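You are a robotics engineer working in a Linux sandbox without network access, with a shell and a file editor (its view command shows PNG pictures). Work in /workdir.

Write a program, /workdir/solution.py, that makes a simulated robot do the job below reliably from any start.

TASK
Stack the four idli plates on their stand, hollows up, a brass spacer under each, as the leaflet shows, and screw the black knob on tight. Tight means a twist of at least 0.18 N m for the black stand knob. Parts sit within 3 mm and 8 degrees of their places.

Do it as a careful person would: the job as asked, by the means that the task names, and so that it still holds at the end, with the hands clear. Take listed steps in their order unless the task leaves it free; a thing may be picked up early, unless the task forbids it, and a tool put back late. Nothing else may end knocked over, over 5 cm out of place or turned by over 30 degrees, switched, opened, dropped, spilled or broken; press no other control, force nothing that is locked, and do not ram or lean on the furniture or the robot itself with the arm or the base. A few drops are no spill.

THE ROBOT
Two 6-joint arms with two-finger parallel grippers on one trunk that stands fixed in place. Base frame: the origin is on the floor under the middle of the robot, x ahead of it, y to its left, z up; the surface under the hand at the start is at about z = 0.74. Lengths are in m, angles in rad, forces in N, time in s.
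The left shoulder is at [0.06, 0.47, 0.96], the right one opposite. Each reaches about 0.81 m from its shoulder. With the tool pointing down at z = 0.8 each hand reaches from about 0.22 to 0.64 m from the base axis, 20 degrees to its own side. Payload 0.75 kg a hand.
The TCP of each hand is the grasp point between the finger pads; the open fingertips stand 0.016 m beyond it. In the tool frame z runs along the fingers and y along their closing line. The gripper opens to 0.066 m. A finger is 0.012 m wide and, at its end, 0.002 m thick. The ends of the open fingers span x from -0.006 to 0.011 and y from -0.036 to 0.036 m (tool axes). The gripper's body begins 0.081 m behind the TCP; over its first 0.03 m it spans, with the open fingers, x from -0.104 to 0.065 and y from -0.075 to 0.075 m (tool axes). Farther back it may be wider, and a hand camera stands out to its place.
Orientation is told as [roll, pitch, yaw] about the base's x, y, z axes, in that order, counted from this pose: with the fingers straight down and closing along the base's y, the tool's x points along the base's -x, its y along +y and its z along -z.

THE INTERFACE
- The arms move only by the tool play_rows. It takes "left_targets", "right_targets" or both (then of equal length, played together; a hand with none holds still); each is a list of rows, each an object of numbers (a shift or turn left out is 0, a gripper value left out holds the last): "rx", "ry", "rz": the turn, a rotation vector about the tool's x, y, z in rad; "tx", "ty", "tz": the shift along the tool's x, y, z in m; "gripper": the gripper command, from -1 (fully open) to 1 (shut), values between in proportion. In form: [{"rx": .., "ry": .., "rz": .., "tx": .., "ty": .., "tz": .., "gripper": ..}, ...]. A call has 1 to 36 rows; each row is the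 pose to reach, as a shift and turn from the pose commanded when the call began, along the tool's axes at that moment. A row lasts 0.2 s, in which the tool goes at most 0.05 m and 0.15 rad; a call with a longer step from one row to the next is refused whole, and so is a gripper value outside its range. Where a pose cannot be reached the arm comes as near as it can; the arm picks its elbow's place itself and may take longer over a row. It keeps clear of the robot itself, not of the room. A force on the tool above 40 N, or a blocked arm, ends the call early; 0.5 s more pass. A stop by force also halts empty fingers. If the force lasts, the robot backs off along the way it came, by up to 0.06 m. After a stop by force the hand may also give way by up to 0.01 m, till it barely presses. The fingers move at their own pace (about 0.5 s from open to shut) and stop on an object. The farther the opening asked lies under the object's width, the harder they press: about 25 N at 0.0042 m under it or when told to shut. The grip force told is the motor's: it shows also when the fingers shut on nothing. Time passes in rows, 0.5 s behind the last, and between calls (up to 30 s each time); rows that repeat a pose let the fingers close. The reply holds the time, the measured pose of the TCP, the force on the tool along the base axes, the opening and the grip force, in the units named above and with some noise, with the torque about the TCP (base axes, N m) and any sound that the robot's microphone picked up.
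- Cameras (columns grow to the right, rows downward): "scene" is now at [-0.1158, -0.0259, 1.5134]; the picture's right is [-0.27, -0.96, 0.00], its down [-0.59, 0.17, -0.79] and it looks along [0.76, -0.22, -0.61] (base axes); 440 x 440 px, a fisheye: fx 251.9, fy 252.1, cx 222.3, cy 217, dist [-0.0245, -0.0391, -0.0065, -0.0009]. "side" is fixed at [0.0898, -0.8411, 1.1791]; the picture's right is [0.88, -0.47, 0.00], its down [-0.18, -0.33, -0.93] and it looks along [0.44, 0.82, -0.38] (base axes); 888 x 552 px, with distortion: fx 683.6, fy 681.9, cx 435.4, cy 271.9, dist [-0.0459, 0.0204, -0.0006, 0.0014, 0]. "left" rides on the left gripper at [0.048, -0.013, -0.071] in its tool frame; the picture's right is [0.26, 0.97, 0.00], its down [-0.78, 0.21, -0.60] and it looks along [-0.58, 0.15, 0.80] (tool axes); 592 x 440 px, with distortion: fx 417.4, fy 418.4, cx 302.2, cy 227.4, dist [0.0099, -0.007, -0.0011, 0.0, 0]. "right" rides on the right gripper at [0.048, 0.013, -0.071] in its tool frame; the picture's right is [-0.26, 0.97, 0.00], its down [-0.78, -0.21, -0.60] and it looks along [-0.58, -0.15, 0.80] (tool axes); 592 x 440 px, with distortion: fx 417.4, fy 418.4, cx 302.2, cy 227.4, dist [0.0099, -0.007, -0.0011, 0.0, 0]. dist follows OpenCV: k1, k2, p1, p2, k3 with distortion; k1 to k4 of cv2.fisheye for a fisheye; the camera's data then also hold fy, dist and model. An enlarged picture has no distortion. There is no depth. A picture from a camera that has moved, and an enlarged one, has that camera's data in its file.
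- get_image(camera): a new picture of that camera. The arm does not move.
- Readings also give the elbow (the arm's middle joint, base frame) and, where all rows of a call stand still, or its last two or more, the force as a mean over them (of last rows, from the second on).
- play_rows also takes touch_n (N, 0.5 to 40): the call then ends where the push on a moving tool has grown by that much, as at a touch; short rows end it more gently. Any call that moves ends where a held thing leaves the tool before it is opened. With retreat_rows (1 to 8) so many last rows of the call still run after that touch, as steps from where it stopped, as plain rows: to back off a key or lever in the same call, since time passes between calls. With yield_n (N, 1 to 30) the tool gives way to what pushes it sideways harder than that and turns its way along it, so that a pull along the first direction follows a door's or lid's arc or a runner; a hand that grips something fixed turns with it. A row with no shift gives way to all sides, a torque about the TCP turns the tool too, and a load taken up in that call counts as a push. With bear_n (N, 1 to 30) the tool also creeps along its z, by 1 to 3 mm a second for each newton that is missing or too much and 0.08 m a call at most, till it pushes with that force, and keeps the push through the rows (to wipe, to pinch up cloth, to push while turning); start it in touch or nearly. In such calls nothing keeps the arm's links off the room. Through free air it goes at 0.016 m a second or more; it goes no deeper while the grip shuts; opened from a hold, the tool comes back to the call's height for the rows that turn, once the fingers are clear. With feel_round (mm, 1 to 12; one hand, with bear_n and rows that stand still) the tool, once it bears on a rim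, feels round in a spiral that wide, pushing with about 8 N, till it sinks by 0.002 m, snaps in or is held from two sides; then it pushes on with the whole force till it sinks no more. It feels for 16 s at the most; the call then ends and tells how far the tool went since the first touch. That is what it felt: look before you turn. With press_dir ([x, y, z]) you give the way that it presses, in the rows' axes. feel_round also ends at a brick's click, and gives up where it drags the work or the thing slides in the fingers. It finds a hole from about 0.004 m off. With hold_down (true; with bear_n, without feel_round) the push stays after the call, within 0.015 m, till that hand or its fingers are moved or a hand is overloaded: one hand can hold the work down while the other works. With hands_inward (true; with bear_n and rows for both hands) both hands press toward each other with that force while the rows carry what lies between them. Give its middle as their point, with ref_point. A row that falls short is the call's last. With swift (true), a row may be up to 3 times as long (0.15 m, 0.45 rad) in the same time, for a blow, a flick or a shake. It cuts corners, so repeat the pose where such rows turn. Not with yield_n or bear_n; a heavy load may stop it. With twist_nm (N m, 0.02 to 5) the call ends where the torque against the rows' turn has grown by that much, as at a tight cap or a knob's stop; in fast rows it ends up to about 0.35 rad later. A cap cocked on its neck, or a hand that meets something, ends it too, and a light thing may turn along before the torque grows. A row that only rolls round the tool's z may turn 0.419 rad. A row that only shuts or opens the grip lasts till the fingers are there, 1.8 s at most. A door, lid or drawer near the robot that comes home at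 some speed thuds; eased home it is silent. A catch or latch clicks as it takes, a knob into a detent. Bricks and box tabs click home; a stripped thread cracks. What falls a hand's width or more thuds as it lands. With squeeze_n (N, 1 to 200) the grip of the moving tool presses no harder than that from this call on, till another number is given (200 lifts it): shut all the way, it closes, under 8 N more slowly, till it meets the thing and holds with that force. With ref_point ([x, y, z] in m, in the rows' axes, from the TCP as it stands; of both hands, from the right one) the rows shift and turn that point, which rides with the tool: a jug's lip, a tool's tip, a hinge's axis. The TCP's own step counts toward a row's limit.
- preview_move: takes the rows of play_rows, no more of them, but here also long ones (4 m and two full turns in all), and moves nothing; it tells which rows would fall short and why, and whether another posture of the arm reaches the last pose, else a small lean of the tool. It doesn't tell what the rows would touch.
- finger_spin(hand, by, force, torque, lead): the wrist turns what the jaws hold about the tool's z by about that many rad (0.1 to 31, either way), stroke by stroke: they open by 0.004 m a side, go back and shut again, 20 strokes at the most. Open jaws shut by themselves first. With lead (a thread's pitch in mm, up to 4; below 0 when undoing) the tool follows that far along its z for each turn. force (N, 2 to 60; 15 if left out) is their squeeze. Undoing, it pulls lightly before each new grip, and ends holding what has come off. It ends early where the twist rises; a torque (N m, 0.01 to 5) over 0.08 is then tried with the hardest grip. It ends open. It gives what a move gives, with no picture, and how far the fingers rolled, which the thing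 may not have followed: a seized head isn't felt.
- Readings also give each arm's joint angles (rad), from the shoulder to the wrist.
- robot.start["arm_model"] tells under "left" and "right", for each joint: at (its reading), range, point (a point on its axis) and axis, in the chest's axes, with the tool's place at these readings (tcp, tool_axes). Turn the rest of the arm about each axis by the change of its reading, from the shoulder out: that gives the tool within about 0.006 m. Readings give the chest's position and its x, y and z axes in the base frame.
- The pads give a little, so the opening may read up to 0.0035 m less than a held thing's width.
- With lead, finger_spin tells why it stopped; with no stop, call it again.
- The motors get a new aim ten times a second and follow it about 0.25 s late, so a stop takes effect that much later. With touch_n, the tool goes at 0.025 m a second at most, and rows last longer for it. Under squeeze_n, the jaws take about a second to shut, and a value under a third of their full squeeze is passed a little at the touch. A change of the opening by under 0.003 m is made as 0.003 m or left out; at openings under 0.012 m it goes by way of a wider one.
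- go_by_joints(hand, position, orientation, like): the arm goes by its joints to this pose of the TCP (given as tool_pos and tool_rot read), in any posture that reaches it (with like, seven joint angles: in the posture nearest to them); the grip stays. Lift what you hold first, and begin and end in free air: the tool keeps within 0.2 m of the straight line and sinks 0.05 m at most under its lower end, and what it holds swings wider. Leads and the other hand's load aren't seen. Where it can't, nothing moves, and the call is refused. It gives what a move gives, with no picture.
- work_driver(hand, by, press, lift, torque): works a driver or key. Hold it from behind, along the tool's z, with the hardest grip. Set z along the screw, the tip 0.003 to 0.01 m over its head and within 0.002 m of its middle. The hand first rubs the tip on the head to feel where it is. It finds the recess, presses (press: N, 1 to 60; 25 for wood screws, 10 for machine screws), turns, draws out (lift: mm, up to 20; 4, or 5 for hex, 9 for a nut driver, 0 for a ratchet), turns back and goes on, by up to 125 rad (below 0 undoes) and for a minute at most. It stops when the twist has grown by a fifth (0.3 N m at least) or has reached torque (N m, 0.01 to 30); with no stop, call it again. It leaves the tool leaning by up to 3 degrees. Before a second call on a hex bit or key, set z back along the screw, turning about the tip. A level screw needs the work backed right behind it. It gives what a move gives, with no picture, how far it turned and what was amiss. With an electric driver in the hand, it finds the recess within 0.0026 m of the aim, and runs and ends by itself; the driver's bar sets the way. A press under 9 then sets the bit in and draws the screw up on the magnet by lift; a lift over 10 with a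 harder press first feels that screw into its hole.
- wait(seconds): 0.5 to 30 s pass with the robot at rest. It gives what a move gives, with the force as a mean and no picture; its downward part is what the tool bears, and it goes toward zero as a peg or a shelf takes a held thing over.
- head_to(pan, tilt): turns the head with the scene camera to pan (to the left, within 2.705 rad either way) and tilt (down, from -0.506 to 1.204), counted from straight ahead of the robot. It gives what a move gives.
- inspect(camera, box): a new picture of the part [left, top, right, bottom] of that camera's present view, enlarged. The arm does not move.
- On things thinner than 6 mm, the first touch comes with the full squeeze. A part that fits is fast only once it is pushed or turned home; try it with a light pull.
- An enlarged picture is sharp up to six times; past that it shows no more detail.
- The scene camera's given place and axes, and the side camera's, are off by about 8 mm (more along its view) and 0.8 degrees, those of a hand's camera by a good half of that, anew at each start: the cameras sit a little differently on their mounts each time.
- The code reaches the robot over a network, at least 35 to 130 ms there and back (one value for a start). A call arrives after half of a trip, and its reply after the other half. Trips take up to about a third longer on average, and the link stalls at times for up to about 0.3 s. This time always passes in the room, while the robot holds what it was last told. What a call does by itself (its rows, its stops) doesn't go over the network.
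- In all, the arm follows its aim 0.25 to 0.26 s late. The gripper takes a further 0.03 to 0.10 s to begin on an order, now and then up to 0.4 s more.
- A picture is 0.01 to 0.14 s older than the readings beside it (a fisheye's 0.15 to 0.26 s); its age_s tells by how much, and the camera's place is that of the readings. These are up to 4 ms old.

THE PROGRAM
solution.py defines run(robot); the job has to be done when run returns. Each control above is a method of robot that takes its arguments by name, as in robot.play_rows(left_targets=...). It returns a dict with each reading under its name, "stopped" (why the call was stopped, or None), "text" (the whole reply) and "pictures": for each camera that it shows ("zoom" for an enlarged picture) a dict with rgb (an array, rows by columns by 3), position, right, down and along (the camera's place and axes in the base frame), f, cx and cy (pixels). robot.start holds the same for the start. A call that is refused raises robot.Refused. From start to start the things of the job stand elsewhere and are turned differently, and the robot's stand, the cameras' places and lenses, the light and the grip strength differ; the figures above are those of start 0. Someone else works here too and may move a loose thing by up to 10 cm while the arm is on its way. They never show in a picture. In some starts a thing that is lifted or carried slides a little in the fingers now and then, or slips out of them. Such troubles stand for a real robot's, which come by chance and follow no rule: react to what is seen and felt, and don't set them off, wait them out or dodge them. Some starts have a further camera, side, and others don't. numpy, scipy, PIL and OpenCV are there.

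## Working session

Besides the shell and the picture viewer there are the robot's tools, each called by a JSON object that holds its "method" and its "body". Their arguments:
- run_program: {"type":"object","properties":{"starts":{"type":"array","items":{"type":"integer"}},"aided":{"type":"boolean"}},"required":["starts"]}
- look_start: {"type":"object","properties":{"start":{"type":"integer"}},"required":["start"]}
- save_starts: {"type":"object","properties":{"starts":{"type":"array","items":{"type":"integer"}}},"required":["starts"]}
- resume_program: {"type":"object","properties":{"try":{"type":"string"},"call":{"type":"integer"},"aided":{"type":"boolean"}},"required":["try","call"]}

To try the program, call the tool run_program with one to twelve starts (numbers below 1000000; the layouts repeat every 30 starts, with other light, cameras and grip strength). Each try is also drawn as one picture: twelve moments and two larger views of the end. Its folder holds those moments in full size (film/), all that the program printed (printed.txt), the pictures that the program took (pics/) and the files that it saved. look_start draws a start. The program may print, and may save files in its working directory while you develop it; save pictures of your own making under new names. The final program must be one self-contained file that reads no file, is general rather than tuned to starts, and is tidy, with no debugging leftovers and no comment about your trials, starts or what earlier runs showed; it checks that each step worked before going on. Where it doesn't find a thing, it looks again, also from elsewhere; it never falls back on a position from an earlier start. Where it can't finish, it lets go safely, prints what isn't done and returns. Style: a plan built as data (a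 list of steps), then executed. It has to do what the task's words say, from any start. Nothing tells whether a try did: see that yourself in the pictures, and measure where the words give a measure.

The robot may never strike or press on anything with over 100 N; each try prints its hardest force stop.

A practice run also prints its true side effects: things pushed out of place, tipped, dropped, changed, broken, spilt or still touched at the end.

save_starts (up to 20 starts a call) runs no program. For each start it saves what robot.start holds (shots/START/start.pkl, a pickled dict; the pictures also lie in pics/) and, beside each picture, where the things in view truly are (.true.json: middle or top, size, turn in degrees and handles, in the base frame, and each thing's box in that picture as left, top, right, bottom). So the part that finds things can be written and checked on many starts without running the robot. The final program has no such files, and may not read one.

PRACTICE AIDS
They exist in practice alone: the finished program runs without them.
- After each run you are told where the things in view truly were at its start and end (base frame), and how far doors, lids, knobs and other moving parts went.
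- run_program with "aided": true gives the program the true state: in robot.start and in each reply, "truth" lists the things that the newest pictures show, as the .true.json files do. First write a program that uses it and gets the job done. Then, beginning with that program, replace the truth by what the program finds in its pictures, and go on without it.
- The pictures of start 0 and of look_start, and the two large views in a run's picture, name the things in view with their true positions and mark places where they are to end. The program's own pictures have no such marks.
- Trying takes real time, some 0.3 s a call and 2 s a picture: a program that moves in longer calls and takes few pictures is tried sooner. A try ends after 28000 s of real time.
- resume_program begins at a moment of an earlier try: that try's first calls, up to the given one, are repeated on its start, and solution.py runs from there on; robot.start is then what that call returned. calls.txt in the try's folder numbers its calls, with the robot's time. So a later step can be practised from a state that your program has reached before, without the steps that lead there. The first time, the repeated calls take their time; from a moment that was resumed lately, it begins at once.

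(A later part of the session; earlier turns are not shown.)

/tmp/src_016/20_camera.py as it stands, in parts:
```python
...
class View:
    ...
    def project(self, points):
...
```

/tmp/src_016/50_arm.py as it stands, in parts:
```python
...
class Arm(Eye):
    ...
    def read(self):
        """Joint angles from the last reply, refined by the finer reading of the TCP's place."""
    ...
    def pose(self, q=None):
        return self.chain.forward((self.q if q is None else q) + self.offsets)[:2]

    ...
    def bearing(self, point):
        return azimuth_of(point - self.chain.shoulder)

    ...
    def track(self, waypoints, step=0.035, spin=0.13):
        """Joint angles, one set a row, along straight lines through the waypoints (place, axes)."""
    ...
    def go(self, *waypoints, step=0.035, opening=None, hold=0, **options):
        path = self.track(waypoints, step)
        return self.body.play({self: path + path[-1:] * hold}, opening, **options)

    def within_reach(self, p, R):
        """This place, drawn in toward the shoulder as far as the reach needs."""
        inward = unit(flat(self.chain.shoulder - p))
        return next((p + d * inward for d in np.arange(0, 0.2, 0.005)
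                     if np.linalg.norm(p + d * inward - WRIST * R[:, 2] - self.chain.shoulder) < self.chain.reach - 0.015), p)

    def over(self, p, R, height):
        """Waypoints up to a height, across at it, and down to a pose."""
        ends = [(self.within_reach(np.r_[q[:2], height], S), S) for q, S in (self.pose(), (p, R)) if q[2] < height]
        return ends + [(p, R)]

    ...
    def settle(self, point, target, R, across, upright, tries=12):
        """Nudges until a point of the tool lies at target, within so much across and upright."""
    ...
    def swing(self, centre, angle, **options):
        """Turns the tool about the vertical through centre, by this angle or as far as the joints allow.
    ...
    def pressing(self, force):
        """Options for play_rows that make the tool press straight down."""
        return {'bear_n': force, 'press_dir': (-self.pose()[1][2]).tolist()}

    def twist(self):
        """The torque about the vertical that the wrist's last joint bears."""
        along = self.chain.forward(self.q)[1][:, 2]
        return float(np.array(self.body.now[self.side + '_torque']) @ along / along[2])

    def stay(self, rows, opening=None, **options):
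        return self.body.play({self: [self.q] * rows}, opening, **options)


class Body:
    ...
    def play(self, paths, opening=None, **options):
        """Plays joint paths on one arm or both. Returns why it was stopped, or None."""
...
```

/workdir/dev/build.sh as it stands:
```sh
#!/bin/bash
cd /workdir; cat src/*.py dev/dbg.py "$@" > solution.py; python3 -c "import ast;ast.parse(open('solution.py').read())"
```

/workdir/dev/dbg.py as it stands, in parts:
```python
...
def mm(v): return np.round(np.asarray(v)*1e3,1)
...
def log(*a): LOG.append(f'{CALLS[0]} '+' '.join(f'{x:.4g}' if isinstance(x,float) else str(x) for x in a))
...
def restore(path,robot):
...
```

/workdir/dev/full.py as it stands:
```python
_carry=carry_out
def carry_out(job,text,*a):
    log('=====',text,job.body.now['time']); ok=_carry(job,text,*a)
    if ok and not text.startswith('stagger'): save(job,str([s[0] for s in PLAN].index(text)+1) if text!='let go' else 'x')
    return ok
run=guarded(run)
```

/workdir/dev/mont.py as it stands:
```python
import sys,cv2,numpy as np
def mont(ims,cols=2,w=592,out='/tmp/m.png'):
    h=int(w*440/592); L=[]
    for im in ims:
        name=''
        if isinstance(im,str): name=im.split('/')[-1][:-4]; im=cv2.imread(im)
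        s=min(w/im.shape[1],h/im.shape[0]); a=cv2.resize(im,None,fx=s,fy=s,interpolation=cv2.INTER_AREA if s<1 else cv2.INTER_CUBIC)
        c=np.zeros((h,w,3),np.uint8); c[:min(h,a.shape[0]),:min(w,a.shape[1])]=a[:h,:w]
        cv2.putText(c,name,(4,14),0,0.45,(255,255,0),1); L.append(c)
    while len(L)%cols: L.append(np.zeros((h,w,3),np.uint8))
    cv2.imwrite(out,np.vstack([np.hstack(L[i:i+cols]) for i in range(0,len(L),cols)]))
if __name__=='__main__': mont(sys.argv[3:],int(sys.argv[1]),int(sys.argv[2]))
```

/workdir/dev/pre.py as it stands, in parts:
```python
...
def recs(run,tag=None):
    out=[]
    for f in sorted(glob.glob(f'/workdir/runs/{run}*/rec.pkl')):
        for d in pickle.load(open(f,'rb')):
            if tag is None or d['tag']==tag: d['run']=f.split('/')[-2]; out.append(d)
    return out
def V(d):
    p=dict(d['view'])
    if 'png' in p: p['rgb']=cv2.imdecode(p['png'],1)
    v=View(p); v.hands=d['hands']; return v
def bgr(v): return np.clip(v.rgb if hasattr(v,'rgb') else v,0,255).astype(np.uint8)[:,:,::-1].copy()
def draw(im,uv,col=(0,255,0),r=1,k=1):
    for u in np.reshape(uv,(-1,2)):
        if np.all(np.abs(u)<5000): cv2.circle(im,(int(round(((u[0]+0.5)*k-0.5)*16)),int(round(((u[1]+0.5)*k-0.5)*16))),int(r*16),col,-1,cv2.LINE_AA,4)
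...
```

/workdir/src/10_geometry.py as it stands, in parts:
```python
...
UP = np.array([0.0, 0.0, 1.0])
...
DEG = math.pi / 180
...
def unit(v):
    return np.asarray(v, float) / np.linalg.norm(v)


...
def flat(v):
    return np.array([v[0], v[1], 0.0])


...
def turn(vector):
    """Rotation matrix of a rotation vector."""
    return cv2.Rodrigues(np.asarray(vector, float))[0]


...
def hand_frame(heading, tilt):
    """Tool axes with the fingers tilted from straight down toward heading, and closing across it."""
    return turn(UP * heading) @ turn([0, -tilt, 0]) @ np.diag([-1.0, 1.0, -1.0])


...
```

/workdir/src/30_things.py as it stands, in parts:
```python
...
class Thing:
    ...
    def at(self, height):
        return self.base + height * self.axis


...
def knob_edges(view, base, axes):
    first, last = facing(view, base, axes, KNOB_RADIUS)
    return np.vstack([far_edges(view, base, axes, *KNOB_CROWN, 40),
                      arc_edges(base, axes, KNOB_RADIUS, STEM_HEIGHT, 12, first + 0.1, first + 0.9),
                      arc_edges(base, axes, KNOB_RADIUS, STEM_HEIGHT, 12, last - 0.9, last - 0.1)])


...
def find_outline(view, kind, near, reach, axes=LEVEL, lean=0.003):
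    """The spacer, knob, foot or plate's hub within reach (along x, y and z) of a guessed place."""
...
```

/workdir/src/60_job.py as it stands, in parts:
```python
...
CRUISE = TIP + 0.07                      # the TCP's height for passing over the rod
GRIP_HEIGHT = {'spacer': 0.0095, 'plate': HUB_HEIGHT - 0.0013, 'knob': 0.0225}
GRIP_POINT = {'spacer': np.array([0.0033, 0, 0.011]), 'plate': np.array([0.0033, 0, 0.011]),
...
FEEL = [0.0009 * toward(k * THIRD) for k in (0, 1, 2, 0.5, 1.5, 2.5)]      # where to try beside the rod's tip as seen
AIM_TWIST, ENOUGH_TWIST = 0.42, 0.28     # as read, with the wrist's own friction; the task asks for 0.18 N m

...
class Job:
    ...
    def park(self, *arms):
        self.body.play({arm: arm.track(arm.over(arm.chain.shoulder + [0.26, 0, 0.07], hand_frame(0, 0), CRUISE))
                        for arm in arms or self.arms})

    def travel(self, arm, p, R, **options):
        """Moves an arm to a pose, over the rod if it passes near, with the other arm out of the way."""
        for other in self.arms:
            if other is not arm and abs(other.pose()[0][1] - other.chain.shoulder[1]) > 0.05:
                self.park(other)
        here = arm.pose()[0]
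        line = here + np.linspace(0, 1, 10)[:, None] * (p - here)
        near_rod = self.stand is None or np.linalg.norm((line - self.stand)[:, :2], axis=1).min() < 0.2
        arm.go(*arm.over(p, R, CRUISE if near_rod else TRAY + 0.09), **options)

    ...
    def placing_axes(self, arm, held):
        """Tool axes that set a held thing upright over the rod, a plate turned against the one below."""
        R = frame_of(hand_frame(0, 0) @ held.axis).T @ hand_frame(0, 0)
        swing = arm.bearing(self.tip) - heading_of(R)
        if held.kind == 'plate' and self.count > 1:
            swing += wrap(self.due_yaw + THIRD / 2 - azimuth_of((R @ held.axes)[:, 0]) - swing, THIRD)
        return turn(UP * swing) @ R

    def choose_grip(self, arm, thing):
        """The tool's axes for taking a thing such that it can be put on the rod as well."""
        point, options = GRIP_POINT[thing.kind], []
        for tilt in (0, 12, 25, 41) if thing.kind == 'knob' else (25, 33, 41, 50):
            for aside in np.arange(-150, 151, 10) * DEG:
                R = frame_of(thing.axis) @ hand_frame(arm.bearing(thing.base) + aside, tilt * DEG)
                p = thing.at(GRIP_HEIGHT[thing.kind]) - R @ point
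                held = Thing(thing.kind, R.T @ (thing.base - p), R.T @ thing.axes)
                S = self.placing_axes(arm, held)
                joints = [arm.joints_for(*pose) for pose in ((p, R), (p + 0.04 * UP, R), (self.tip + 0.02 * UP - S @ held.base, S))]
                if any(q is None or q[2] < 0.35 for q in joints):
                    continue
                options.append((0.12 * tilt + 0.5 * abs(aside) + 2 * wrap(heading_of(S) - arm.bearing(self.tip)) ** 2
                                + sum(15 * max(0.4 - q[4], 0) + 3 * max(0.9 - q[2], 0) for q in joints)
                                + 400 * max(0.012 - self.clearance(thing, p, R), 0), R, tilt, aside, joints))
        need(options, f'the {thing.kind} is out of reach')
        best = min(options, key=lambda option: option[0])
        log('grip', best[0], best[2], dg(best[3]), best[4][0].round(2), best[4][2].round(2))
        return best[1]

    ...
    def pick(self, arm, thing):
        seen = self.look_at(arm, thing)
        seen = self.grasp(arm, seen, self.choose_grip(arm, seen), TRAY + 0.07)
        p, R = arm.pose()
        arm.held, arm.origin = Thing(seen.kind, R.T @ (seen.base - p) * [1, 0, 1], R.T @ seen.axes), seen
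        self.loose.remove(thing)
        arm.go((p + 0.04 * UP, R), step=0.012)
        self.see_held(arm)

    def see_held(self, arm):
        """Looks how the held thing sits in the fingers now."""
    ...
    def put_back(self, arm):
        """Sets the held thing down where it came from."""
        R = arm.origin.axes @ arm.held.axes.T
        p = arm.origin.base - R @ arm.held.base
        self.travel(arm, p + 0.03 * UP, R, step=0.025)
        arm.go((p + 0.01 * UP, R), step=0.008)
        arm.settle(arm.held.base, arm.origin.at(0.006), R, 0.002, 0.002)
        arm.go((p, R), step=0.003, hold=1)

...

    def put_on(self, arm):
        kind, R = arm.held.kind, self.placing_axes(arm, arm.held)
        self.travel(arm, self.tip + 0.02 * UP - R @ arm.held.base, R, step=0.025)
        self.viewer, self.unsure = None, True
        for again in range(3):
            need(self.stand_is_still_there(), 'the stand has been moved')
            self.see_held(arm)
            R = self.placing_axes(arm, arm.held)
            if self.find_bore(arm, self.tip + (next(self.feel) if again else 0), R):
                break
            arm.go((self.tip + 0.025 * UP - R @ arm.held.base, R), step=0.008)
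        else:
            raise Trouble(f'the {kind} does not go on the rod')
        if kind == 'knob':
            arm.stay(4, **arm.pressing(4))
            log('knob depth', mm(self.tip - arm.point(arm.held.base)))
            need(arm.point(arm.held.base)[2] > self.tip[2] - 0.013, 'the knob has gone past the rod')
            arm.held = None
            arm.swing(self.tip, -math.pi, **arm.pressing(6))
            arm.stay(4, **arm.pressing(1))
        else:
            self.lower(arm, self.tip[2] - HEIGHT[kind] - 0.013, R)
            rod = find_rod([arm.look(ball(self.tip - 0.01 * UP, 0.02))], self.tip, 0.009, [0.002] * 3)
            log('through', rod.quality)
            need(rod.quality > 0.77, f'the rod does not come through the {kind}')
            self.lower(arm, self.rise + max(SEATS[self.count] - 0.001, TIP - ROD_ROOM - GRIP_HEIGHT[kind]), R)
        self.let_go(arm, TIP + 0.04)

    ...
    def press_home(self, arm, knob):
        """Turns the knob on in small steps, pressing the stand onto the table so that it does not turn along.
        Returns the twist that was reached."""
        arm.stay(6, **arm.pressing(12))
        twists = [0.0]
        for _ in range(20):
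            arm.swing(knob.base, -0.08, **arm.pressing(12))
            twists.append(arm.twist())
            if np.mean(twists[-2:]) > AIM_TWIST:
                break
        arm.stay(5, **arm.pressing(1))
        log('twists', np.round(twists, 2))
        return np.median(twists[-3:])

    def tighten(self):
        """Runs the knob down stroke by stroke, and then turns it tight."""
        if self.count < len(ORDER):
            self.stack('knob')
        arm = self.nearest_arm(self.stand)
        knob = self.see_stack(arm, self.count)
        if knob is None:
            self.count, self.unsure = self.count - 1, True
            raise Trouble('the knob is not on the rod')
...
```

```bash
cd /workdir; cat runs/019_start7/log.txt | cut -c1-260; grep -h twists runs/01[678]*/log.txt
```

```text
532 [('foot', 130.0), ('late', -136.0), ('late', -15.0), ('late', -75.0), ('late', -75.0), ('knob', 20.0), ('flet', -90.0)]
533 free -0.04458
534 free 0.015
535 free 0.009459
536 free 0.03238
537 free 0.04752
538 back -0.01344
539 shut 0.0302 21.9 -0.04661
540 press 6 [-1.1, 0.0, 10.0] -0.01676
542  step 0.167 0.1195 [-4.8, -6.3, 4.2] [0.23, -0.05, 0.18] -151 [('foot', 130.0), ('late', -136.0), ('late', -15.0), ('late', -75.0), ('late', -74.0), ('knob', 17.0), ('flet', -90.0)]
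544  step 0.1725 0.1491 [1.7, 3.3, 11.2] [-0.33, 0.18, 0.15] -146.6 [('foot', 130.0), ('late', -136.0), ('late', -15.0), ('late', -75.0), ('late', -75.0), ('knob', 12.0), ('flet', -90.0)]
546  step 0.2138 0.1181 [-3.0, -3.3, 6.9] [0.13, 0.01, 0.22] -141.9 [('foot', 130.0), ('late', -136.0), ('late', -15.0), ('late', -75.0), ('late', -75.0), ('knob', 8.0), ('flet', -90.0)]
548  step 0.2434 0.1836 [1.4, 3.0, 10.6] [-0.32, 0.2, 0.22] -137.7 [('foot', 130.0), ('late', -136.0), ('late', -15.0), ('late', -75.0), ('late', -75.0), ('knob', 3.0), ('flet', -90.0)]
550  step 0.3043 0.2343 [2.6, 4.3, 12.2] [-0.34, 0.19, 0.28] -133.2 [('foot', 130.0), ('late', -136.0), ('late', -15.0), ('late', -75.0), ('late', -75.0), ('knob', -1.0), ('flet', -90.0)]
552  step 0.3036 0.204 [-5.2, -6.3, 3.8] [0.29, -0.04, 0.32] -128.6 [('foot', 130.0), ('late', -136.0), ('late', -15.0), ('late', -76.0), ('late', -75.0), ('knob', -6.0), ('flet', -90.0)]
554  step 0.3174 0.2433 [-3.8, -4.4, 6.9] [0.05, 0.0, 0.32] -124.2 [('foot', 130.0), ('late', -137.0), ('late', -15.0), ('late', -76.0), ('late', -75.0), ('knob', -10.0), ('flet', -90.0)]
559 press 9 [-1.3, 0.2, 10.1] 0.001924
561  step 0.315 0.2243 [1.5, 2.3, 11.4] [-0.15, 0.21, 0.3] -152 [('foot', 130.0), ('late', -137.0), ('late', -15.0), ('late', -76.0), ('late', -75.0), ('knob', -12.0), ('flet', -90.0)]
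563  step 0.3622 0.2825 [0.9, 0.8, 11.7] [-0.11, 0.18, 0.35] -147.5 [('foot', 130.0), ('late', -137.0), ('late', -15.0), ('late', -76.0), ('late', -75.0), ('knob', -17.0), ('flet', -90.0)]
565  step 0.4148 0.3144 [0.1, 0.4, 10.1] [-0.14, 0.21, 0.4] -143.1 [('foot', 130.0), ('late', -137.0), ('late', -16.0), ('late', -76.0), ('late', -75.0), ('knob', -21.0), ('flet', -90.0)]
567  step 0.3405 0.3087 [4.0, 3.9, 13.1] [-0.21, 0.27, 0.32] -138.4 [('foot', 128.0), ('late', -139.0), ('late', -18.0), ('late', -79.0), ('late', -78.0), ('knob', -25.0), ('flet', -90.0)]
569  step 0.452 0.3372 [2.4, 1.6, 8.9] [-0.15, 0.11, 0.44] -134.2 [('foot', 128.0), ('late', -140.0), ('late', -18.0), ('late', -79.0), ('late', -78.0), ('knob', -26.0), ('flet', -90.0)]
571  step 0.4046 0.3608 [2.4, 2.4, 11.3] [-0.2, 0.11, 0.39] -129.5 [('foot', 127.0), ('late', -140.0), ('late', -18.0), ('late', -79.0), ('late', -78.0), ('knob', -27.0), ('flet', -90.0)]
573  step 0.4794 0.3972 [1.9, 2.5, 10.7] [-0.25, 0.17, 0.46] -125.3 [('foot', 127.0), ('late', -140.0), ('late', -18.0), ('late', -79.0), ('late', -78.0), ('knob', -31.0), ('flet', -90.0)]
578 press 12 [-3.0, -1.9, 14.0] 0.05468
580  step 0.3424 0.2513 [1.0, 1.6, 12.0] [-0.16, 0.15, 0.33] -152 [('foot', 126.0), ('late', -142.0), ('late', -20.0), ('late', -81.0), ('late', -80.0), ('knob', -33.0), ('flet', -90.0)]
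582  step 0.2695 0.1137 [-6.1, -6.9, 8.2] [0.17, -0.06, 0.28] -147.1 [('foot', 126.0), ('late', -142.0), ('late', -20.0), ('late', -81.0), ('late', -80.0), ('knob', -33.0), ('flet', -90.0)]
584  step 0.3179 0.2793 [1.3, 4.4, 14.5] [-0.22, 0.21, 0.3] -142.8 [('foot', 126.0), ('late', -142.0), ('late', -20.0), ('late', -81.0), ('late', -80.0), ('knob', -34.0), ('flet', -90.0)]
586  step 0.3315 0.3074 [0.5, 0.0, 9.2] [-0.11, 0.21, 0.32] -138.2 [('foot', 125.0), ('late', -142.0), ('late', -20.0), ('late', -82.0), ('late', -80.0), ('knob', -35.0), ('flet', -90.0)]
588  step 0.4257 0.3398 [-1.5, -0.7, 12.0] [-0.02, 0.2, 0.42] -134.1 [('foot', 125.0), ('late', -142.0), ('late', -20.0), ('late', -82.0), ('late', -80.0), ('knob', -35.0), ('flet', -90.0)]
590  step 0.2929 0.2017 [-0.2, -0.1, 11.8] [-0.13, 0.23, 0.28] -128.5 [('foot', 125.0), ('late', -142.0), ('late', -20.0), ('late', -82.0), ('late', -81.0), ('knob', -36.0), ('flet', -90.0)]
592  step 0.2637 0.1909 [-0.2, 1.2, 12.7] [-0.15, 0.2, 0.25] -123.9 [('foot', 125.0), ('late', -142.0), ('late', -20.0), ('late', -82.0), ('late', -81.0), ('knob', -36.0), ('flet', -90.0)]
699 twists [0.   0.26 0.26 0.32 0.36 0.38 0.4  0.47]
604 twists [0.   0.24 0.27 0.3  0.37 0.41 0.45]
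548 twists [0.   0.19 0.2  0.27 0.28 0.31 0.33 0.37 0.37 0.4  0.42 0.42]
500 twists [0.   0.21 0.23 0.23 0.31 0.31 0.39 0.35 0.45 0.43]
553 twists [0.   0.29 0.31 0.31 0.34 0.39 0.42 0.46]
616 twists [0.   0.19 0.21 0.26 0.23 0.27 0.29 0.29 0.3  0.29 0.26 0.35 0.39 0.11 0.3  0.2  0.29 0.23 0.45 0.14 0.2 ]
786 twists [0.   0.22 0.33 0.38 0.42 0.21 0.32 0.3  0.3  0.34 0.2  0.44 0.29 0.32 0.58]
550 twists [0.   0.17 0.2  0.21 0.21 0.21 0.27 0.31 0.37 0.4  0.42 0.43]
564 twists [0.   0.18 0.26 0.27 0.31 0.35 0.38 0.42 0.45]
```

```bash
cd /workdir; grep -h -B3 "STOPPED.*left the tool" runs/01[678]*/log.txt | cut -c1-150 | grep -v -e close -e "^--" -e stroke; cat > dev/k2.py <<'E'
def tr(robot,arm):
    r=robot.get_image(camera='left'); T=r['truth'] if isinstance(r['truth'],list) else r['truth']['things']
    p,R=arm.pose()
    t=min([t for t in T if 'plate' in t['name']],key=lambda t:np.linalg.norm(np.array(t['centre'])-p))
    return mm(R.T@(np.array(t['centre'])-p)),t['tilt'],t['yaw'],mm(p),arm.opening,r['left_gripper_force']
@guarded
def run(robot):
    j=restore('/workdir/runs/018_start5/state_0344_14.pkl',robot); arm=j.arms[0]
    log(tr(robot,arm))
    p,R=arm.pose(); S=hand_frame(arm.bearing(j.tip),25*DEG)
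    path=arm.track(arm.over(j.tip+0.035*UP,S,CRUISE),0.025); log(len(path))
    for k in range(0,len(path),3):
        try: j.body.play({arm:path[k:k+3]})
        except Trouble as e: log(e)
        log(k,tr(robot,arm))
E
ls runs/018_start5; dev/build.sh dev/k2.py
```

```text
207 settle [0.1 0.3 0.4]
208 width 0.0161
210 held [-0.1  0.1 -0.1] [ 0.   -0.04 -0.  ] 0.9851 0.0161
211 STOPPED stopped in row 1 (right hand): the held thing left the tool; the commanded pose is now the measured one
378 width 0.0181
380 held [0.  0.4 0.1] [ 0.19  0.22 -0.  ] 1 0.0181
381   vents [0.1 0.3 0.1] [-0.11  0.09 -3.36] 4
382 STOPPED stopped in row 6 (left hand): the held thing left the tool; the commanded pose is now the measured one
291 settle [-0.1 -0.5 -0.7]
292 width 0.0182
293 STOPPED stopped in row 4 (left hand): the held thing left the tool; the commanded pose is now the measured one
166 settle [-0.7 -0.3 -0.1]
167 width 0.016
168 STOPPED stopped in row 4 (right hand): the held thing left the tool; the commanded pose is now the measured one
362 width 0.0182
364 held [-0.6  0.1  0.5] [-0.12  1.19 -0.  ] 0.9828 0.0182
365   vents [-0.6  0.1  0.5] [0.06 1.2  4.82] 4
366 STOPPED stopped in row 26 (left hand): the held thing left the tool; the commanded pose is now the measured one
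193 settle [-0.7 -0.3 -0. ]
194 width 0.016
196 held [-0.1  0.3 -0.3] [-0.02 -0.11 -0.  ] 0.9859 0.016
197 STOPPED stopped in row 5 (right hand): the held thing left the tool; the commanded pose is now the measured one
624 width 0.0302
637 STOPPED stopped in row 1 (right hand): the held thing left the tool; the commanded pose is now the measured one
668 width 0.0302
684 STOPPED stopped in row 1 (right hand): the held thing left the tool; the commanded pose is now the measured one
716 width 0.0302
729 STOPPED stopped in row 1 (right hand): the held thing left the tool; the commanded pose is now the measured one
calls.txt
film
film.png
log.txt
pics
printed.txt
rec.pkl
solution.py
state_0017_1.pkl
state_0035_2.pkl
state_0052_3.pkl
state_0075_4.pkl
state_0118_5.pkl
state_0155_6.pkl
state_0191_8.pkl
state_0227_9.pkl
state_0266_11.pkl
state_0310_12.pkl
state_0344_14.pkl
state_0628_x.pkl
```

{"method": "resume_program", "body": {"try": "018_start5", "call": 365, "aided": true}}

```text
start 5: the program ran to its end; ended at 390 s after 1 calls; force stops 0; side effects: id plate is still touched; picture: runs/020_start5/film.png
truly, at the start (base frame, m): idli stand foot middle [0.498, -0.015, 0.83], turned 161.0 degrees; brass spacer middle [0.295, 0.178, 0.751], turned -88.0 degrees; idli plate middle [0.328, 0.316, 0.755], turned -88.0 degrees; brass spacer middle [0.285, -0.228, 0.751], turned -91.0 degrees; idli plate middle [0.322, -0.366, 0.755], turned -66.0 degrees; brass spacer middle [0.355, 0.18, 0.751], turned -88.0 degrees; idli plate middle [0.577, 0.31, 0.756], turned 20.0 degrees; brass spacer middle [0.345, -0.229, 0.751], turned -91.0 degrees; idli plate middle [0.497, -0.296, 0.755], turned -16.0 degrees; black stand knob middle [0.463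, -0.423, 0.758], turned -91.0 degrees; orange drying tray middle [0.409, -0.325, 0.746], turned -91.0 degrees; green drying tray middle [0.416, 0.278, 0.746], turned -88.0 degrees; idli stand leaflet middle [0.731, -0.027, 0.873], turned -93.0 degrees
truly, at the end (base frame, m): idli stand foot middle [0.38, -0.049, 0.83], turned 162.0 degrees; brass spacer middle [0.381, -0.05, 0.839], turned -39.0 degrees; idli plate middle [0.381, -0.05, 0.858], turned 136.0 degrees; brass spacer middle [0.38, -0.05, 0.763], turned -34.0 degrees; idli plate middle [0.38, -0.05, 0.782], turned 16.0 degrees; brass spacer middle [0.38, -0.05, 0.877], turned -62.0 degrees; idli plate middle [0.572, 0.311, 0.787], turned 25.0 degrees; brass spacer middle [0.38, -0.049, 0.801], turned -39.0 degrees; idli plate middle [0.381, -0.049, 0.82], turned -43.0 degrees; black stand knob middle [0.463, -0.423, 0.758], turned -91.0 degrees; green drying tray middle [0.415, 0.278, 0.746], turned -87.0 degrees; orange drying tray middle [0.409, -0.325, 0.746], turned -91.0 degrees; idli stand leaflet middle [0.731, -0.027, 0.873], turned -93.0 degrees; yellow napkin middle [0.611, -0.61, 0.746], its own corners [[0.536, -0.608, 0.741], [0.434, -0.704, 0.742], [0.621, -0.548, 0.742], [0.805, -0.543, 0.749]], 54% lying open
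    ~~^^^^^^^^^^^
  File "solution.py", line 1671, in tr
    return mm(R.T@(np.array(t['centre'])-p)),t['tilt'],t['yaw'],mm(p),arm.opening,r['left_gripper_force']
                                                                                  ~^^^^^^^^^^^^^^^^^^^^^^
KeyError: 'left_gripper_force'
```

```bash
cd /workdir; sed -i "s/,r\['left_gripper_force'\]//" dev/k2.py; dev/build.sh dev/k2.py
```

```text
(no output)
```

{"method": "resume_program", "body": {"try": "018_start5", "call": 365, "aided": true}}

```text
start 5: the program ran to its end; ended at 402 s after 19 calls; force stops 0; side effects: id plate is still touched; id plate does not stay where it was left; picture: runs/021_start5/film.png
truly, at the start (base frame, m): idli stand foot middle [0.498, -0.015, 0.83], turned 161.0 degrees; brass spacer middle [0.295, 0.178, 0.751], turned -88.0 degrees; idli plate middle [0.328, 0.316, 0.755], turned -88.0 degrees; brass spacer middle [0.285, -0.228, 0.751], turned -91.0 degrees; idli plate middle [0.322, -0.366, 0.755], turned -66.0 degrees; brass spacer middle [0.355, 0.18, 0.751], turned -88.0 degrees; idli plate middle [0.577, 0.31, 0.756], turned 20.0 degrees; brass spacer middle [0.345, -0.229, 0.751], turned -91.0 degrees; idli plate middle [0.497, -0.296, 0.755], turned -16.0 degrees; black stand knob middle [0.463, -0.423, 0.758], turned -91.0 degrees; orange drying tray middle [0.409, -0.325, 0.746], turned -91.0 degrees; green drying tray middle [0.416, 0.278, 0.746], turned -88.0 degrees; idli stand leaflet middle [0.731, -0.027, 0.873], turned -93.0 degrees
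truly, at the end (base frame, m): idli stand foot middle [0.38, -0.049, 0.83], turned 162.0 degrees; idli plate middle [0.381, -0.05, 0.858], turned 136.0 degrees; idli plate middle [0.38, -0.05, 0.782], turned 16.0 degrees; brass spacer middle [0.38, -0.05, 0.877], turned -62.0 degrees; idli plate middle [0.384, -0.054, 0.938], turned -36.0 degrees; idli plate middle [0.381, -0.049, 0.82], turned -43.0 degrees; black stand knob middle [0.463, -0.423, 0.758], turned -91.0 degrees; orange drying tray middle [0.409, -0.325, 0.746], turned -91.0 degrees; idli stand leaflet middle [0.731, -0.027, 0.873], turned -93.0 degrees; green drying tray middle [0.415, 0.278, 0.746], turned -87.0 degrees; yellow napkin middle [0.611, -0.61, 0.746], its own corners [[0.536, -0.608, 0.741], [0.434, -0.704, 0.742], [0.621, -0.548, 0.742], [0.805, -0.543, 0.749]], 54% lying open
```

```bash
cd /workdir; cat runs/021_start5/log.txt | cut -c1-200
```

```text
344 (array([ 6.3, -0.7, 20.5]), 1, 25.0, array([568.9, 311.5, 808.3]), 0.0182)
344 27
345 0 (array([ 6.1, -0.3, 20.6]), 1, 25.0, array([570.5, 310.2, 877.2]), 0.0182)
346 3 (array([ 5.8, -0.1, 19.6]), 1, 25.0, array([568.9, 311.8, 944.2]), 0.0182)
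347 6 (array([ 6.6,  0. , 20.3]), 1, 21.0, array([556.3, 285. , 994.1]), 0.0182)
348 9 (array([ 6.6,  0.1, 20. ]), 1, 11.0, array([526.5, 228.3, 989. ]), 0.0182)
349 12 (array([ 7. , -0.2, 19.9]), 1, 0.0, array([491.9, 164.9, 992. ]), 0.0182)
350 15 (array([ 6.5, -0.2, 19.6]), 1, -11.0, array([459.2,  98.4, 990.5]), 0.0182)
351 18 (array([ 6.2, -0.4, 19.9]), 1, -22.0, array([427.2,  34.1, 989.6]), 0.0182)
352 21 (array([ 6.6, -0.8, 18.8]), 1, -32.0, array([395.5, -28.9, 988.8]), 0.0182)
353 24 (array([ 6.4, -0.4, 19.4]), 1, -36.0, array([383. , -51.6, 958.2]), 0.0182)
```

```bash
cd /workdir; python3 - <<'E'
s=open('src/60_job.py').read()
s=s.replace("AIM_TWIST, ENOUGH_TWIST = 0.42, 0.28 ","AIM_TWIST, ENOUGH_TWIST = 0.39, 0.28 ")
a=s.index("        arm.stay(6, **arm.pressing(12))"); b=s.index("    def tighten(self)")
s=s[:a]+"""        arm.stay(6, **arm.pressing(9))
        twists, height = [0.0] * 3, arm.pose()[0][2]
        while len(twists) < 19 and np.mean(twists[-2:]) < AIM_TWIST and arm.pose()[0][2] > height - 0.003:
            arm.swing(knob.base, -0.08, **arm.pressing(9))
            twists.append(arm.twist())
        log('twists', np.round(twists, 2), mm(arm.pose()[0][2] - height), self.body.now[arm.side + '_gripper_force'])
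        arm.stay(5, **arm.pressing(1))
        return max(np.median(twists[n:n + 3]) for n in range(len(twists) - 2))

"""+s[b:]
s=s.replace('''    def travel(self, arm, p, R, **options):
        """Moves an arm to a pose, over the rod if it passes near, with the other arm out of the way."""
        for other in self.arms:
            if other is not arm and abs(other.pose()[0][1] - other.chain.shoulder[1]) > 0.05:
                self.park(other)
''','''    def other(self, arm):
        return self.arms[1 - self.arms.index(arm)]

    def make_way(self, arm):
        if abs(arm.pose()[0][1] - arm.chain.shoulder[1]) > 0.05:
            self.park(arm)

    def travel(self, arm, p, R, **options):
        """Moves an arm to a pose, over the rod if it passes near, with the other arm out of the way."""
        self.make_way(self.other(arm))
''')
s=s.replace('''    def put_on(self, arm):
        kind, R = arm.held.kind, self.placing_axes(arm, arm.held)
        self.travel(arm, self.tip + 0.02 * UP - R @ arm.held.base, R, step=0.025)
        self.viewer, self.unsure = None, True
''','''    def carry_to_rod(self, arm):
        """Carries the held thing low over the table, and lifts it only beside the stand."""
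        here, axes = arm.pose()
        R = self.placing_axes(arm, arm.held)
        p = self.tip + 0.025 * UP - R @ arm.held.base
        away = flat(here - self.stand)
        beside = here - unit(away) * max(np.linalg.norm(away) - BESIDE, 0)
        axes = turn(UP * (arm.bearing(beside) - arm.bearing(here))) @ axes
        arm.go((arm.within_reach(beside, axes), axes), (arm.within_reach(np.r_[beside[:2], p[2]], R), R), (p, R), step=0.025)

    def put_on(self, arm):
        kind, self.viewer, self.unsure = arm.held.kind, None, True
        self.carry_to_rod(arm)
''')
s=s.replace("GRIP_HEIGHT = {","BESIDE = 0.22                            # how far from the rod a hand passes the stack at any height\nGRIP_HEIGHT = {",1)
s=s.replace("        arm.go((p + 0.04 * UP, R), step=0.012)\n        self.see_held(arm)","        arm.go((p + 0.05 * UP, R), step=0.012)\n        self.see_held(arm)")
s=s.replace("((p, R), (p + 0.04 * UP, R), (self.tip + 0.02 * UP - S @ held.base, S))","((p, R), (p + 0.05 * UP, R), (self.tip + 0.025 * UP - S @ held.base, S))")
s=s.replace("arm.settle(arm.held.base, arm.origin.at(0.006), R, 0.002, 0.002)","arm.settle(arm.held.base, arm.origin.at(0.008), R, 0.002, 0.003, 4)")
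s=s.replace("arm.go((p + 0.01 * UP, R), step=0.008)\n        arm.settle(arm.held.base","arm.go((p + 0.012 * UP, R), step=0.008)\n        arm.settle(arm.held.base")
open('src/60_job.py','w').write(s)
E
dev/build.sh dev/full.py
```

```text
(no output)
```

{"method": "run_program", "body": {"starts": [10,11,12,13,14,15], "aided": true}}

```text
start 10: the program ran to its end; ended at 710 s after 647 calls; force stops 0; side effects: none; picture: runs/022_start10/film.png
truly, at the start (base frame, m): idli stand foot middle [0.475, -0.063, 0.83], turned 115.0 degrees; brass spacer middle [0.307, 0.161, 0.751], turned -91.0 degrees; idli plate middle [0.349, 0.298, 0.755], turned -91.0 degrees; brass spacer middle [0.292, -0.234, 0.751], turned -88.0 degrees; idli plate middle [0.337, -0.37, 0.755], turned -63.0 degrees; brass spacer middle [0.367, 0.16, 0.751], turned -91.0 degrees; idli plate middle [0.534, 0.316, 0.755], turned -100.0 degrees; brass spacer middle [0.352, -0.232, 0.751], turned -88.0 degrees; idli plate middle [0.508, -0.29, 0.755], turned -13.0 degrees; black stand knob middle [0.48, -0.419, 0.758], turned -88.0 degrees; green drying tray middle [0.434, 0.254, 0.746], turned -91.0 degrees; orange drying tray middle [0.421, -0.324, 0.746], turned -88.0 degrees; idli stand leaflet middle [0.732, -0.026, 0.873], turned -89.0 degrees
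truly, at the end (base frame, m): idli stand foot middle [0.366, -0.046, 0.83], turned 67.0 degrees; brass spacer middle [0.367, -0.045, 0.839], turned -96.0 degrees; idli plate middle [0.367, -0.046, 0.858], turned 79.0 degrees; brass spacer middle [0.366, -0.045, 0.763], turned -100.0 degrees; idli plate middle [0.367, -0.046, 0.782], turned -40.0 degrees; brass spacer middle [0.367, -0.045, 0.877], turned -120.0 degrees; idli plate middle [0.367, -0.045, 0.896], turned 139.0 degrees; brass spacer middle [0.366, -0.046, 0.801], turned -83.0 degrees; idli plate middle [0.366, -0.045, 0.82], turned 21.0 degrees; black stand knob middle [0.366, -0.046, 0.922], turned -27.0 degrees; orange drying tray middle [0.421, -0.324, 0.746], turned -88.0 degrees; green drying tray middle [0.434, 0.254, 0.746], turned -91.0 degrees; yellow napkin middle [0.611, -0.61, 0.746], its own corners [[0.536, -0.608, 0.741], [0.434, -0.704, 0.742], [0.621, -0.548, 0.742], [0.805, -0.543, 0.749]], 54% lying open
Trouble in the step "put plate 3 on the rod": stopped in row 5 (left hand): the held thing left the tool; the commanded pose is now the measured one
Trouble in the step "put plate 4 on the rod": stopped in row 5 (left hand): the held thing left the tool; the commanded pose is now the measured one
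The knob is tight: the wrist read 0.36 N m.
Done.

start 11: the program ran to its end; ended at 674 s after 580 calls; force stops 0; side effects: none; picture: runs/022_start11/film.png
truly, at the start (base frame, m): idli stand foot middle [0.521, 0.006, 0.83], turned -111.0 degrees; brass spacer middle [0.33, 0.234, 0.751], turned -89.0 degrees; idli plate middle [0.368, 0.372, 0.755], turned -89.0 degrees; brass spacer middle [0.352, -0.184, 0.751], turned -94.0 degrees; idli plate middle [0.381, -0.323, 0.755], turned -69.0 degrees; brass spacer middle [0.39, 0.235, 0.751], turned -89.0 degrees; idli plate middle [0.542, 0.302, 0.755], turned -39.0 degrees; brass spacer middle [0.412, -0.188, 0.751], turned -94.0 degrees; idli plate middle [0.56, -0.265, 0.755], turned -19.0 degrees; black stand knob middle [0.517, -0.39, 0.758], turned -94.0 degrees; orange drying tray middle [0.47, -0.288, 0.746], turned -94.0 degrees; green drying tray middle [0.454, 0.331, 0.746], turned -89.0 degrees
truly, at the end (base frame, m): idli stand foot middle [0.366, -0.041, 0.83], turned 173.0 degrees; brass spacer middle [0.366, -0.041, 0.839], turned -139.0 degrees; idli plate middle [0.367, -0.041, 0.858], turned 48.0 degrees; brass spacer middle [0.366, -0.041, 0.763], turned -125.0 degrees; idli plate middle [0.366, -0.04, 0.782], turned -69.0 degrees; brass spacer middle [0.366, -0.041, 0.877], turned -158.0 degrees; idli plate middle [0.367, -0.041, 0.896], turned -130.0 degrees; brass spacer middle [0.366, -0.04, 0.801], turned -118.0 degrees; idli plate middle [0.367, -0.041, 0.82], turned -10.0 degrees; black stand knob middle [0.366, -0.041, 0.922], turned -65.0 degrees; green drying tray middle [0.454, 0.331, 0.746], turned -89.0 degrees; orange drying tray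 middle [0.47, -0.288, 0.746], turned -94.0 degrees
The knob is tight: the wrist read 0.39 N m.
Done.

start 12: the program ran to its end; ended at 671 s after 626 calls; force stops 0; side effects: none; picture: runs/022_start12/film.png
truly, at the start (base frame, m): idli stand foot middle [0.438, -0.038, 0.83], turned 90.0 degrees; brass spacer middle [0.297, 0.106, 0.751], turned -87.0 degrees; idli plate middle [0.329, 0.244, 0.755], turned -87.0 degrees; brass spacer middle [0.291, -0.274, 0.751], turned -92.0 degrees; idli plate middle [0.324, -0.413, 0.755], turned -67.0 degrees; brass spacer middle [0.356, 0.108, 0.751], turned -87.0 degrees; idli plate middle [0.506, 0.18, 0.755], turned -37.0 degrees; brass spacer middle [0.351, -0.277, 0.751], turned -92.0 degrees; idli plate middle [0.501, -0.348, 0.755], turned -17.0 degrees; black stand knob middle [0.469, -0.495, 0.758], turned 157.0 degrees; green drying tray middle [0.417, 0.206, 0.746], turned -87.0 degrees; orange drying tray middle [0.412, -0.374, 0.746], turned -92.0 degrees; idli stand leaflet middle [0.734, -0.066, 0.873], turned -91.0 degrees
truly, at the end (base frame, m): idli stand foot middle [0.39, -0.051, 0.83], turned 90.0 degrees; brass spacer middle [0.391, -0.051, 0.839], turned -37.0 degrees; idli plate middle [0.39, -0.051, 0.858], turned 147.0 degrees; brass spacer middle [0.39, -0.05, 0.763], turned -30.0 degrees; idli plate middle [0.39, -0.051, 0.782], turned 28.0 degrees; brass spacer middle [0.39, -0.051, 0.877], turned -55.0 degrees; idli plate middle [0.39, -0.051, 0.896], turned -33.0 degrees; brass spacer middle [0.391, -0.05, 0.801], turned -24.0 degrees; idli plate middle [0.39, -0.05, 0.82], turned -32.0 degrees; black stand knob middle [0.465, -0.493, 0.758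], turned 156.0 degrees; orange drying tray middle [0.412, -0.374, 0.746], turned -92.0 degrees; green drying tray middle [0.417, 0.206, 0.746], turned -87.0 degrees
Trouble in the step "set the knob on the rod": the knob has slid in the fingers
Trouble in the step "set the knob on the rod": the knob has slid in the fingers
Trouble in the step "set the knob on the rod": the knob has slid in the fingers
Trouble in the step "set the knob on the rod": the knob has slid in the fingers
Trouble in the step "set the knob on the rod": the knob has slid in the fingers
Not done: set the knob on the rod; screw the knob tight; take the hands clear

start 13: the program ran to its end; ended at 630 s after 575 calls; force stops 0; side effects: none; picture: runs/022_start13/film.png
truly, at the start (base frame, m): idli stand foot middle [0.393, -0.025, 0.83], turned -77.0 degrees; brass spacer middle [0.284, 0.205, 0.751], turned -98.0 degrees; idli plate middle [0.342, 0.335, 0.755], turned -98.0 degrees; brass spacer middle [0.295, -0.225, 0.751], turned -90.0 degrees; idli plate middle [0.334, -0.362, 0.755], turned -65.0 degrees; brass spacer middle [0.344, 0.196, 0.751], turned -98.0 degrees; idli plate middle [0.504, 0.239, 0.755], turned -48.0 degrees; brass spacer middle [0.355, -0.225, 0.751], turned -90.0 degrees; idli plate middle [0.508, -0.29, 0.755], turned -15.0 degrees; black stand knob middle [0.489, -0.493, 0.754], turned -85.0 degrees; green drying tray middle [0.422, 0.281, 0.746], turned -98.0 degrees; orange drying tray middle [0.42, -0.32, 0.746], turned -90.0 degrees
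truly, at the end (base frame, m): idli stand foot middle [0.368, -0.047, 0.83], turned 71.0 degrees; brass spacer middle [0.368, -0.047, 0.839], turned 91.0 degrees; idli plate middle [0.368, -0.047, 0.858], turned 45.0 degrees; brass spacer middle [0.369, -0.047, 0.763], turned 116.0 degrees; idli plate middle [0.369, -0.047, 0.782], turned 165.0 degrees; brass spacer middle [0.368, -0.047, 0.877], turned 71.0 degrees; idli plate middle [0.368, -0.047, 0.896], turned 104.0 degrees; brass spacer middle [0.368, -0.048, 0.801], turned 111.0 degrees; idli plate middle [0.368, -0.047, 0.82], turned 105.0 degrees; black stand knob middle [0.368, -0.047, 0.922], turned -173.0 degrees; orange drying tray middle [0.42, -0.32, 0.746], turned -90.0 degrees; green drying tray middle [0.422, 0.281, 0.746], turned -98.0 degrees; yellow napkin middle [0.611, -0.609, 0.746], its own corners [[0.537, -0.608, 0.741], [0.434, -0.704, 0.742], [0.621, -0.547, 0.742], [0.805, -0.543, 0.749]], 54% lying open
The knob is tight: the wrist read 0.39 N m.
Done.

start 14: the program ran to its end; ended at 611 s after 553 calls; force stops 0; side effects: none; picture: runs/022_start14/film.png
truly, at the start (base frame, m): idli stand foot middle [0.419, -0.101, 0.83], turned -77.0 degrees; brass spacer middle [0.326, 0.17, 0.751], turned -92.0 degrees; idli plate middle [0.369, 0.306, 0.755], turned -92.0 degrees; brass spacer middle [0.342, -0.276, 0.751], turned -92.0 degrees; idli plate middle [0.376, -0.415, 0.755], turned -67.0 degrees; brass spacer middle [0.386, 0.168, 0.751], turned -92.0 degrees; idli plate middle [0.541, 0.229, 0.755], turned -42.0 degrees; brass spacer middle [0.402, -0.279, 0.751], turned -92.0 degrees; idli plate middle [0.552, -0.35, 0.755], turned -17.0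 degrees; black stand knob middle [0.514, -0.476, 0.758], turned -92.0 degrees; orange drying tray middle [0.463, -0.376, 0.746], turned -92.0 degrees; green drying tray middle [0.454, 0.261, 0.746], turned -92.0 degrees
truly, at the end (base frame, m): idli stand foot middle [0.368, -0.049, 0.83], turned -99.0 degrees; brass spacer middle [0.367, -0.049, 0.839], turned -105.0 degrees; idli plate middle [0.368, -0.049, 0.858], turned -127.0 degrees; brass spacer middle [0.367, -0.049, 0.763], turned -124.0 degrees; idli plate middle [0.367, -0.049, 0.782], turned -7.0 degrees; brass spacer middle [0.367, -0.049, 0.877], turned -97.0 degrees; idli plate middle [0.368, -0.049, 0.896], turned -68.0 degrees; brass spacer middle [0.367, -0.049, 0.801], turned -36.0 degrees; idli plate middle [0.367, -0.049, 0.82], turned 54.0 degrees; black stand knob middle [0.368, -0.049, 0.922], turned -1.0 degrees; orange drying tray middle [0.463, -0.376, 0.746], turned -92.0 degrees; green drying tray middle [0.454, 0.261, 0.746], turned -92.0 degrees
The knob is tight: the wrist read 0.39 N m.
Done.

start 15: the program ran to its end; ended at 626 s after 560 calls; force stops 0; side effects: none; picture: runs/022_start15/film.png
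truly, at the start (base frame, m): idli stand foot middle [0.447, 0.126, 0.83], turned 61.0 degrees; brass spacer middle [0.279, 0.312, 0.751], turned -93.0 degrees; idli plate middle [0.327, 0.447, 0.755], turned -93.0 degrees; brass spacer middle [0.287, -0.127, 0.751], turned -86.0 degrees; idli plate middle [0.335, -0.261, 0.755], turned -61.0 degrees; brass spacer middle [0.339, 0.309, 0.751], turned -93.0 degrees; idli plate middle [0.496, 0.364, 0.755], turned -43.0 degrees; brass spacer middle [0.321, -0.109, 0.751], turned 39.0 degrees; idli plate middle [0.504, -0.178, 0.755], turned -11.0 degrees; black stand knob middle [0.479, -0.308, 0.758], turned -86.0 degrees; green drying tray middle [0.41, 0.4, 0.746], turned -93.0 degrees; orange drying tray middle [0.418, -0.214, 0.746], turned -86.0 degrees; idli stand leaflet middle [0.727, 0.099, 0.873], turned -89.0 degrees
truly, at the end (base frame, m): idli stand foot middle [0.322, 0.023, 0.83], turned -156.0 degrees; brass spacer middle [0.322, 0.023, 0.839], turned 86.0 degrees; idli plate middle [0.322, 0.023, 0.858], turned 37.0 degrees; brass spacer middle [0.322, 0.023, 0.763], turned 114.0 degrees; idli plate middle [0.322, 0.023, 0.782], turned 158.0 degrees; brass spacer middle [0.322, 0.023, 0.877], turned 63.0 degrees; idli plate middle [0.322, 0.023, 0.896], turned 97.0 degrees; brass spacer middle [0.322, 0.023, 0.801], turned 143.0 degrees; idli plate middle [0.321, 0.023, 0.82], turned -142.0 degrees; black stand knob middle [0.322, 0.023, 0.922], turned 164.0 degrees; green drying tray middle [0.41, 0.4, 0.746], turned -93.0 degrees; orange drying tray middle [0.418, -0.214, 0.746], turned -86.0 degrees; yellow napkin middle [0.611, -0.509, 0.746], its own corners [[0.537, -0.508, 0.741],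 [0.434, -0.604, 0.742], [0.621, -0.447, 0.742], [0.805, -0.443, 0.749]], 54% lying open
Trouble in the step "bring the stand within reach": the rod's tip is not where it should be
The knob is tight: the wrist read 0.38 N m.
Done.
```

```bash
cd /workdir; grep -h twists runs/022*/log.txt; grep -v -e press -e lower runs/022_start12/log.txt | sed -n '/set the knob/,$p' | cut -c1-200 | head -24; grep -v -e press -e lower runs/022_start15/log.txt | sed -n '/bring the/,/put spacer 1/p' | cut -c1-120 | head -8; cat > /tmp/t.py <<'E'
exec(open('/workdir/dev/pre.py').read())
ims=[]
for d in [d for d in recs('022_start12','see_held') if d['loc']['kind']=='knob'][:4]:
    v=V(d); L=d['loc']; s=find_outline(v,'knob',L['base'],[0.008]*3,L['axes'],0.03); im=bgr(v); draw(im,v.project(knob_edges(v,s.base,s.axes)[:,:3]),r=1.5); print(d['call'],s.quality); ims.append(im)
mont(ims,2)
E
python3 /tmp/t.py
```

```text
639 twists [0.   0.   0.   0.21 0.2  0.26 0.23 0.31 0.31 0.31 0.35 0.36 0.48] -0.3 19.8
572 twists [0.   0.   0.   0.18 0.21 0.23 0.27 0.3  0.31 0.37 0.39 0.44] -0.2 32.7
567 twists [0.   0.   0.   0.14 0.17 0.18 0.21 0.25 0.23 0.27 0.31 0.37 0.39 0.45] -0.3 33.1
545 twists [0.   0.   0.   0.18 0.17 0.22 0.27 0.27 0.3  0.36 0.39 0.38 0.47] -0.4 31
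552 twists [0.   0.   0.   0.18 0.23 0.29 0.29 0.33 0.38 0.38 0.43] -0.3 32.8
441 ===== set the knob on the rod 467.4
444 top plate [-0.4  0.5 -1.4] [0.01 0.27] -1 12
448 rod [384.2 -45.6] [ 0.6  1.9 -1.5] 0.91166836
450 look knob [0.9 0.8 1.5] [-0.05 -0.  ] 0.7812
450 grip 0.2185 0 0 [-0.07  0.52  1.85  0.01  0.78 -0.04] [ 0.9   0.68  0.83  0.01  1.64 -0.04]
452 close [-0.4  0.4 -0.7] 0.7344
463 settle [-0.7  0.1 -0.9]
464 width 0.0301
466 held [-5.4 -1.1  7.4] [1.71 3.07 0.  ] 0.4561 0.0301
466 TROUBLE set the knob on the rod the knob has slid in the fingers 16
482 survey [384.2 -47.2 740. ] [('knob', array([ 468.7, -488.9]), 0.8)]
484 top plate [-0.2 -0.5 -1.1] [0.01 0.26] -0.81 12
488 rod [384.2 -45.9] [ 0.1  1.8 -2.1] 0.8808664
490 look knob [0.4 0.8 1.4] [-0.05 -0.01] 0.8906
490 grip 0.2039 0 0 [-0.07  0.52  1.85  0.01  0.78 -0.04] [ 0.9   0.68  0.83  0.01  1.64 -0.04]
492 close [ 0.4  0.5 -0.6] 0.6875
495 settle [-0.2 -0.2  0.6]
496 width 0.0301
498 held [-3.2 -1.1  6.4] [ 0.73  4.11 -0.  ] 0.4655 0.0301
498 TROUBLE set the knob on the rod the knob has slid in the fingers 16
514 survey [384.2 -47.2 740. ] [('knob', array([ 466.5, -489. ]), 0.78)]
516 top plate [-0.5 -0.4 -1.6] [0.02 0.31] -0.54 12
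520 rod [384.3 -44.8] [ 0.6  2.8 -2. ] 0.92301387
522 look knob [0.5 0.8 1.5] [-0.05  0.  ] 0.8438
52 ===== bring the stand within reach 26.6
52 place [442.1 125.9 740. ] [293.8   0.  740. ] 1.828 0.1146 0.525 0.5248
54 foot [ 1.6 -2.9  0.1] 0.6698
58 rod [452.8 132.9] [9.1 9.9 6.7] 0.35582173
58 TROUBLE bring the stand within reach the rod's tip is not where it should be 13
76 survey [509.7  64.5 740. ] [('spacer', array([ 282. , -126.8]), 0.95), ('spacer', array([ 315.6, -108.7]), 0.93), ('s
76 place [509.7  64.5 740. ] [293.8   0.  740. ] 1.733 0.1239 0.525 0.5248
78 foot [ 2.6 -2.9  0.1] 0.6792
466 0.45614035087719296
498 0.46551724137931033
535 0.4838709677419355
580 0.5
```

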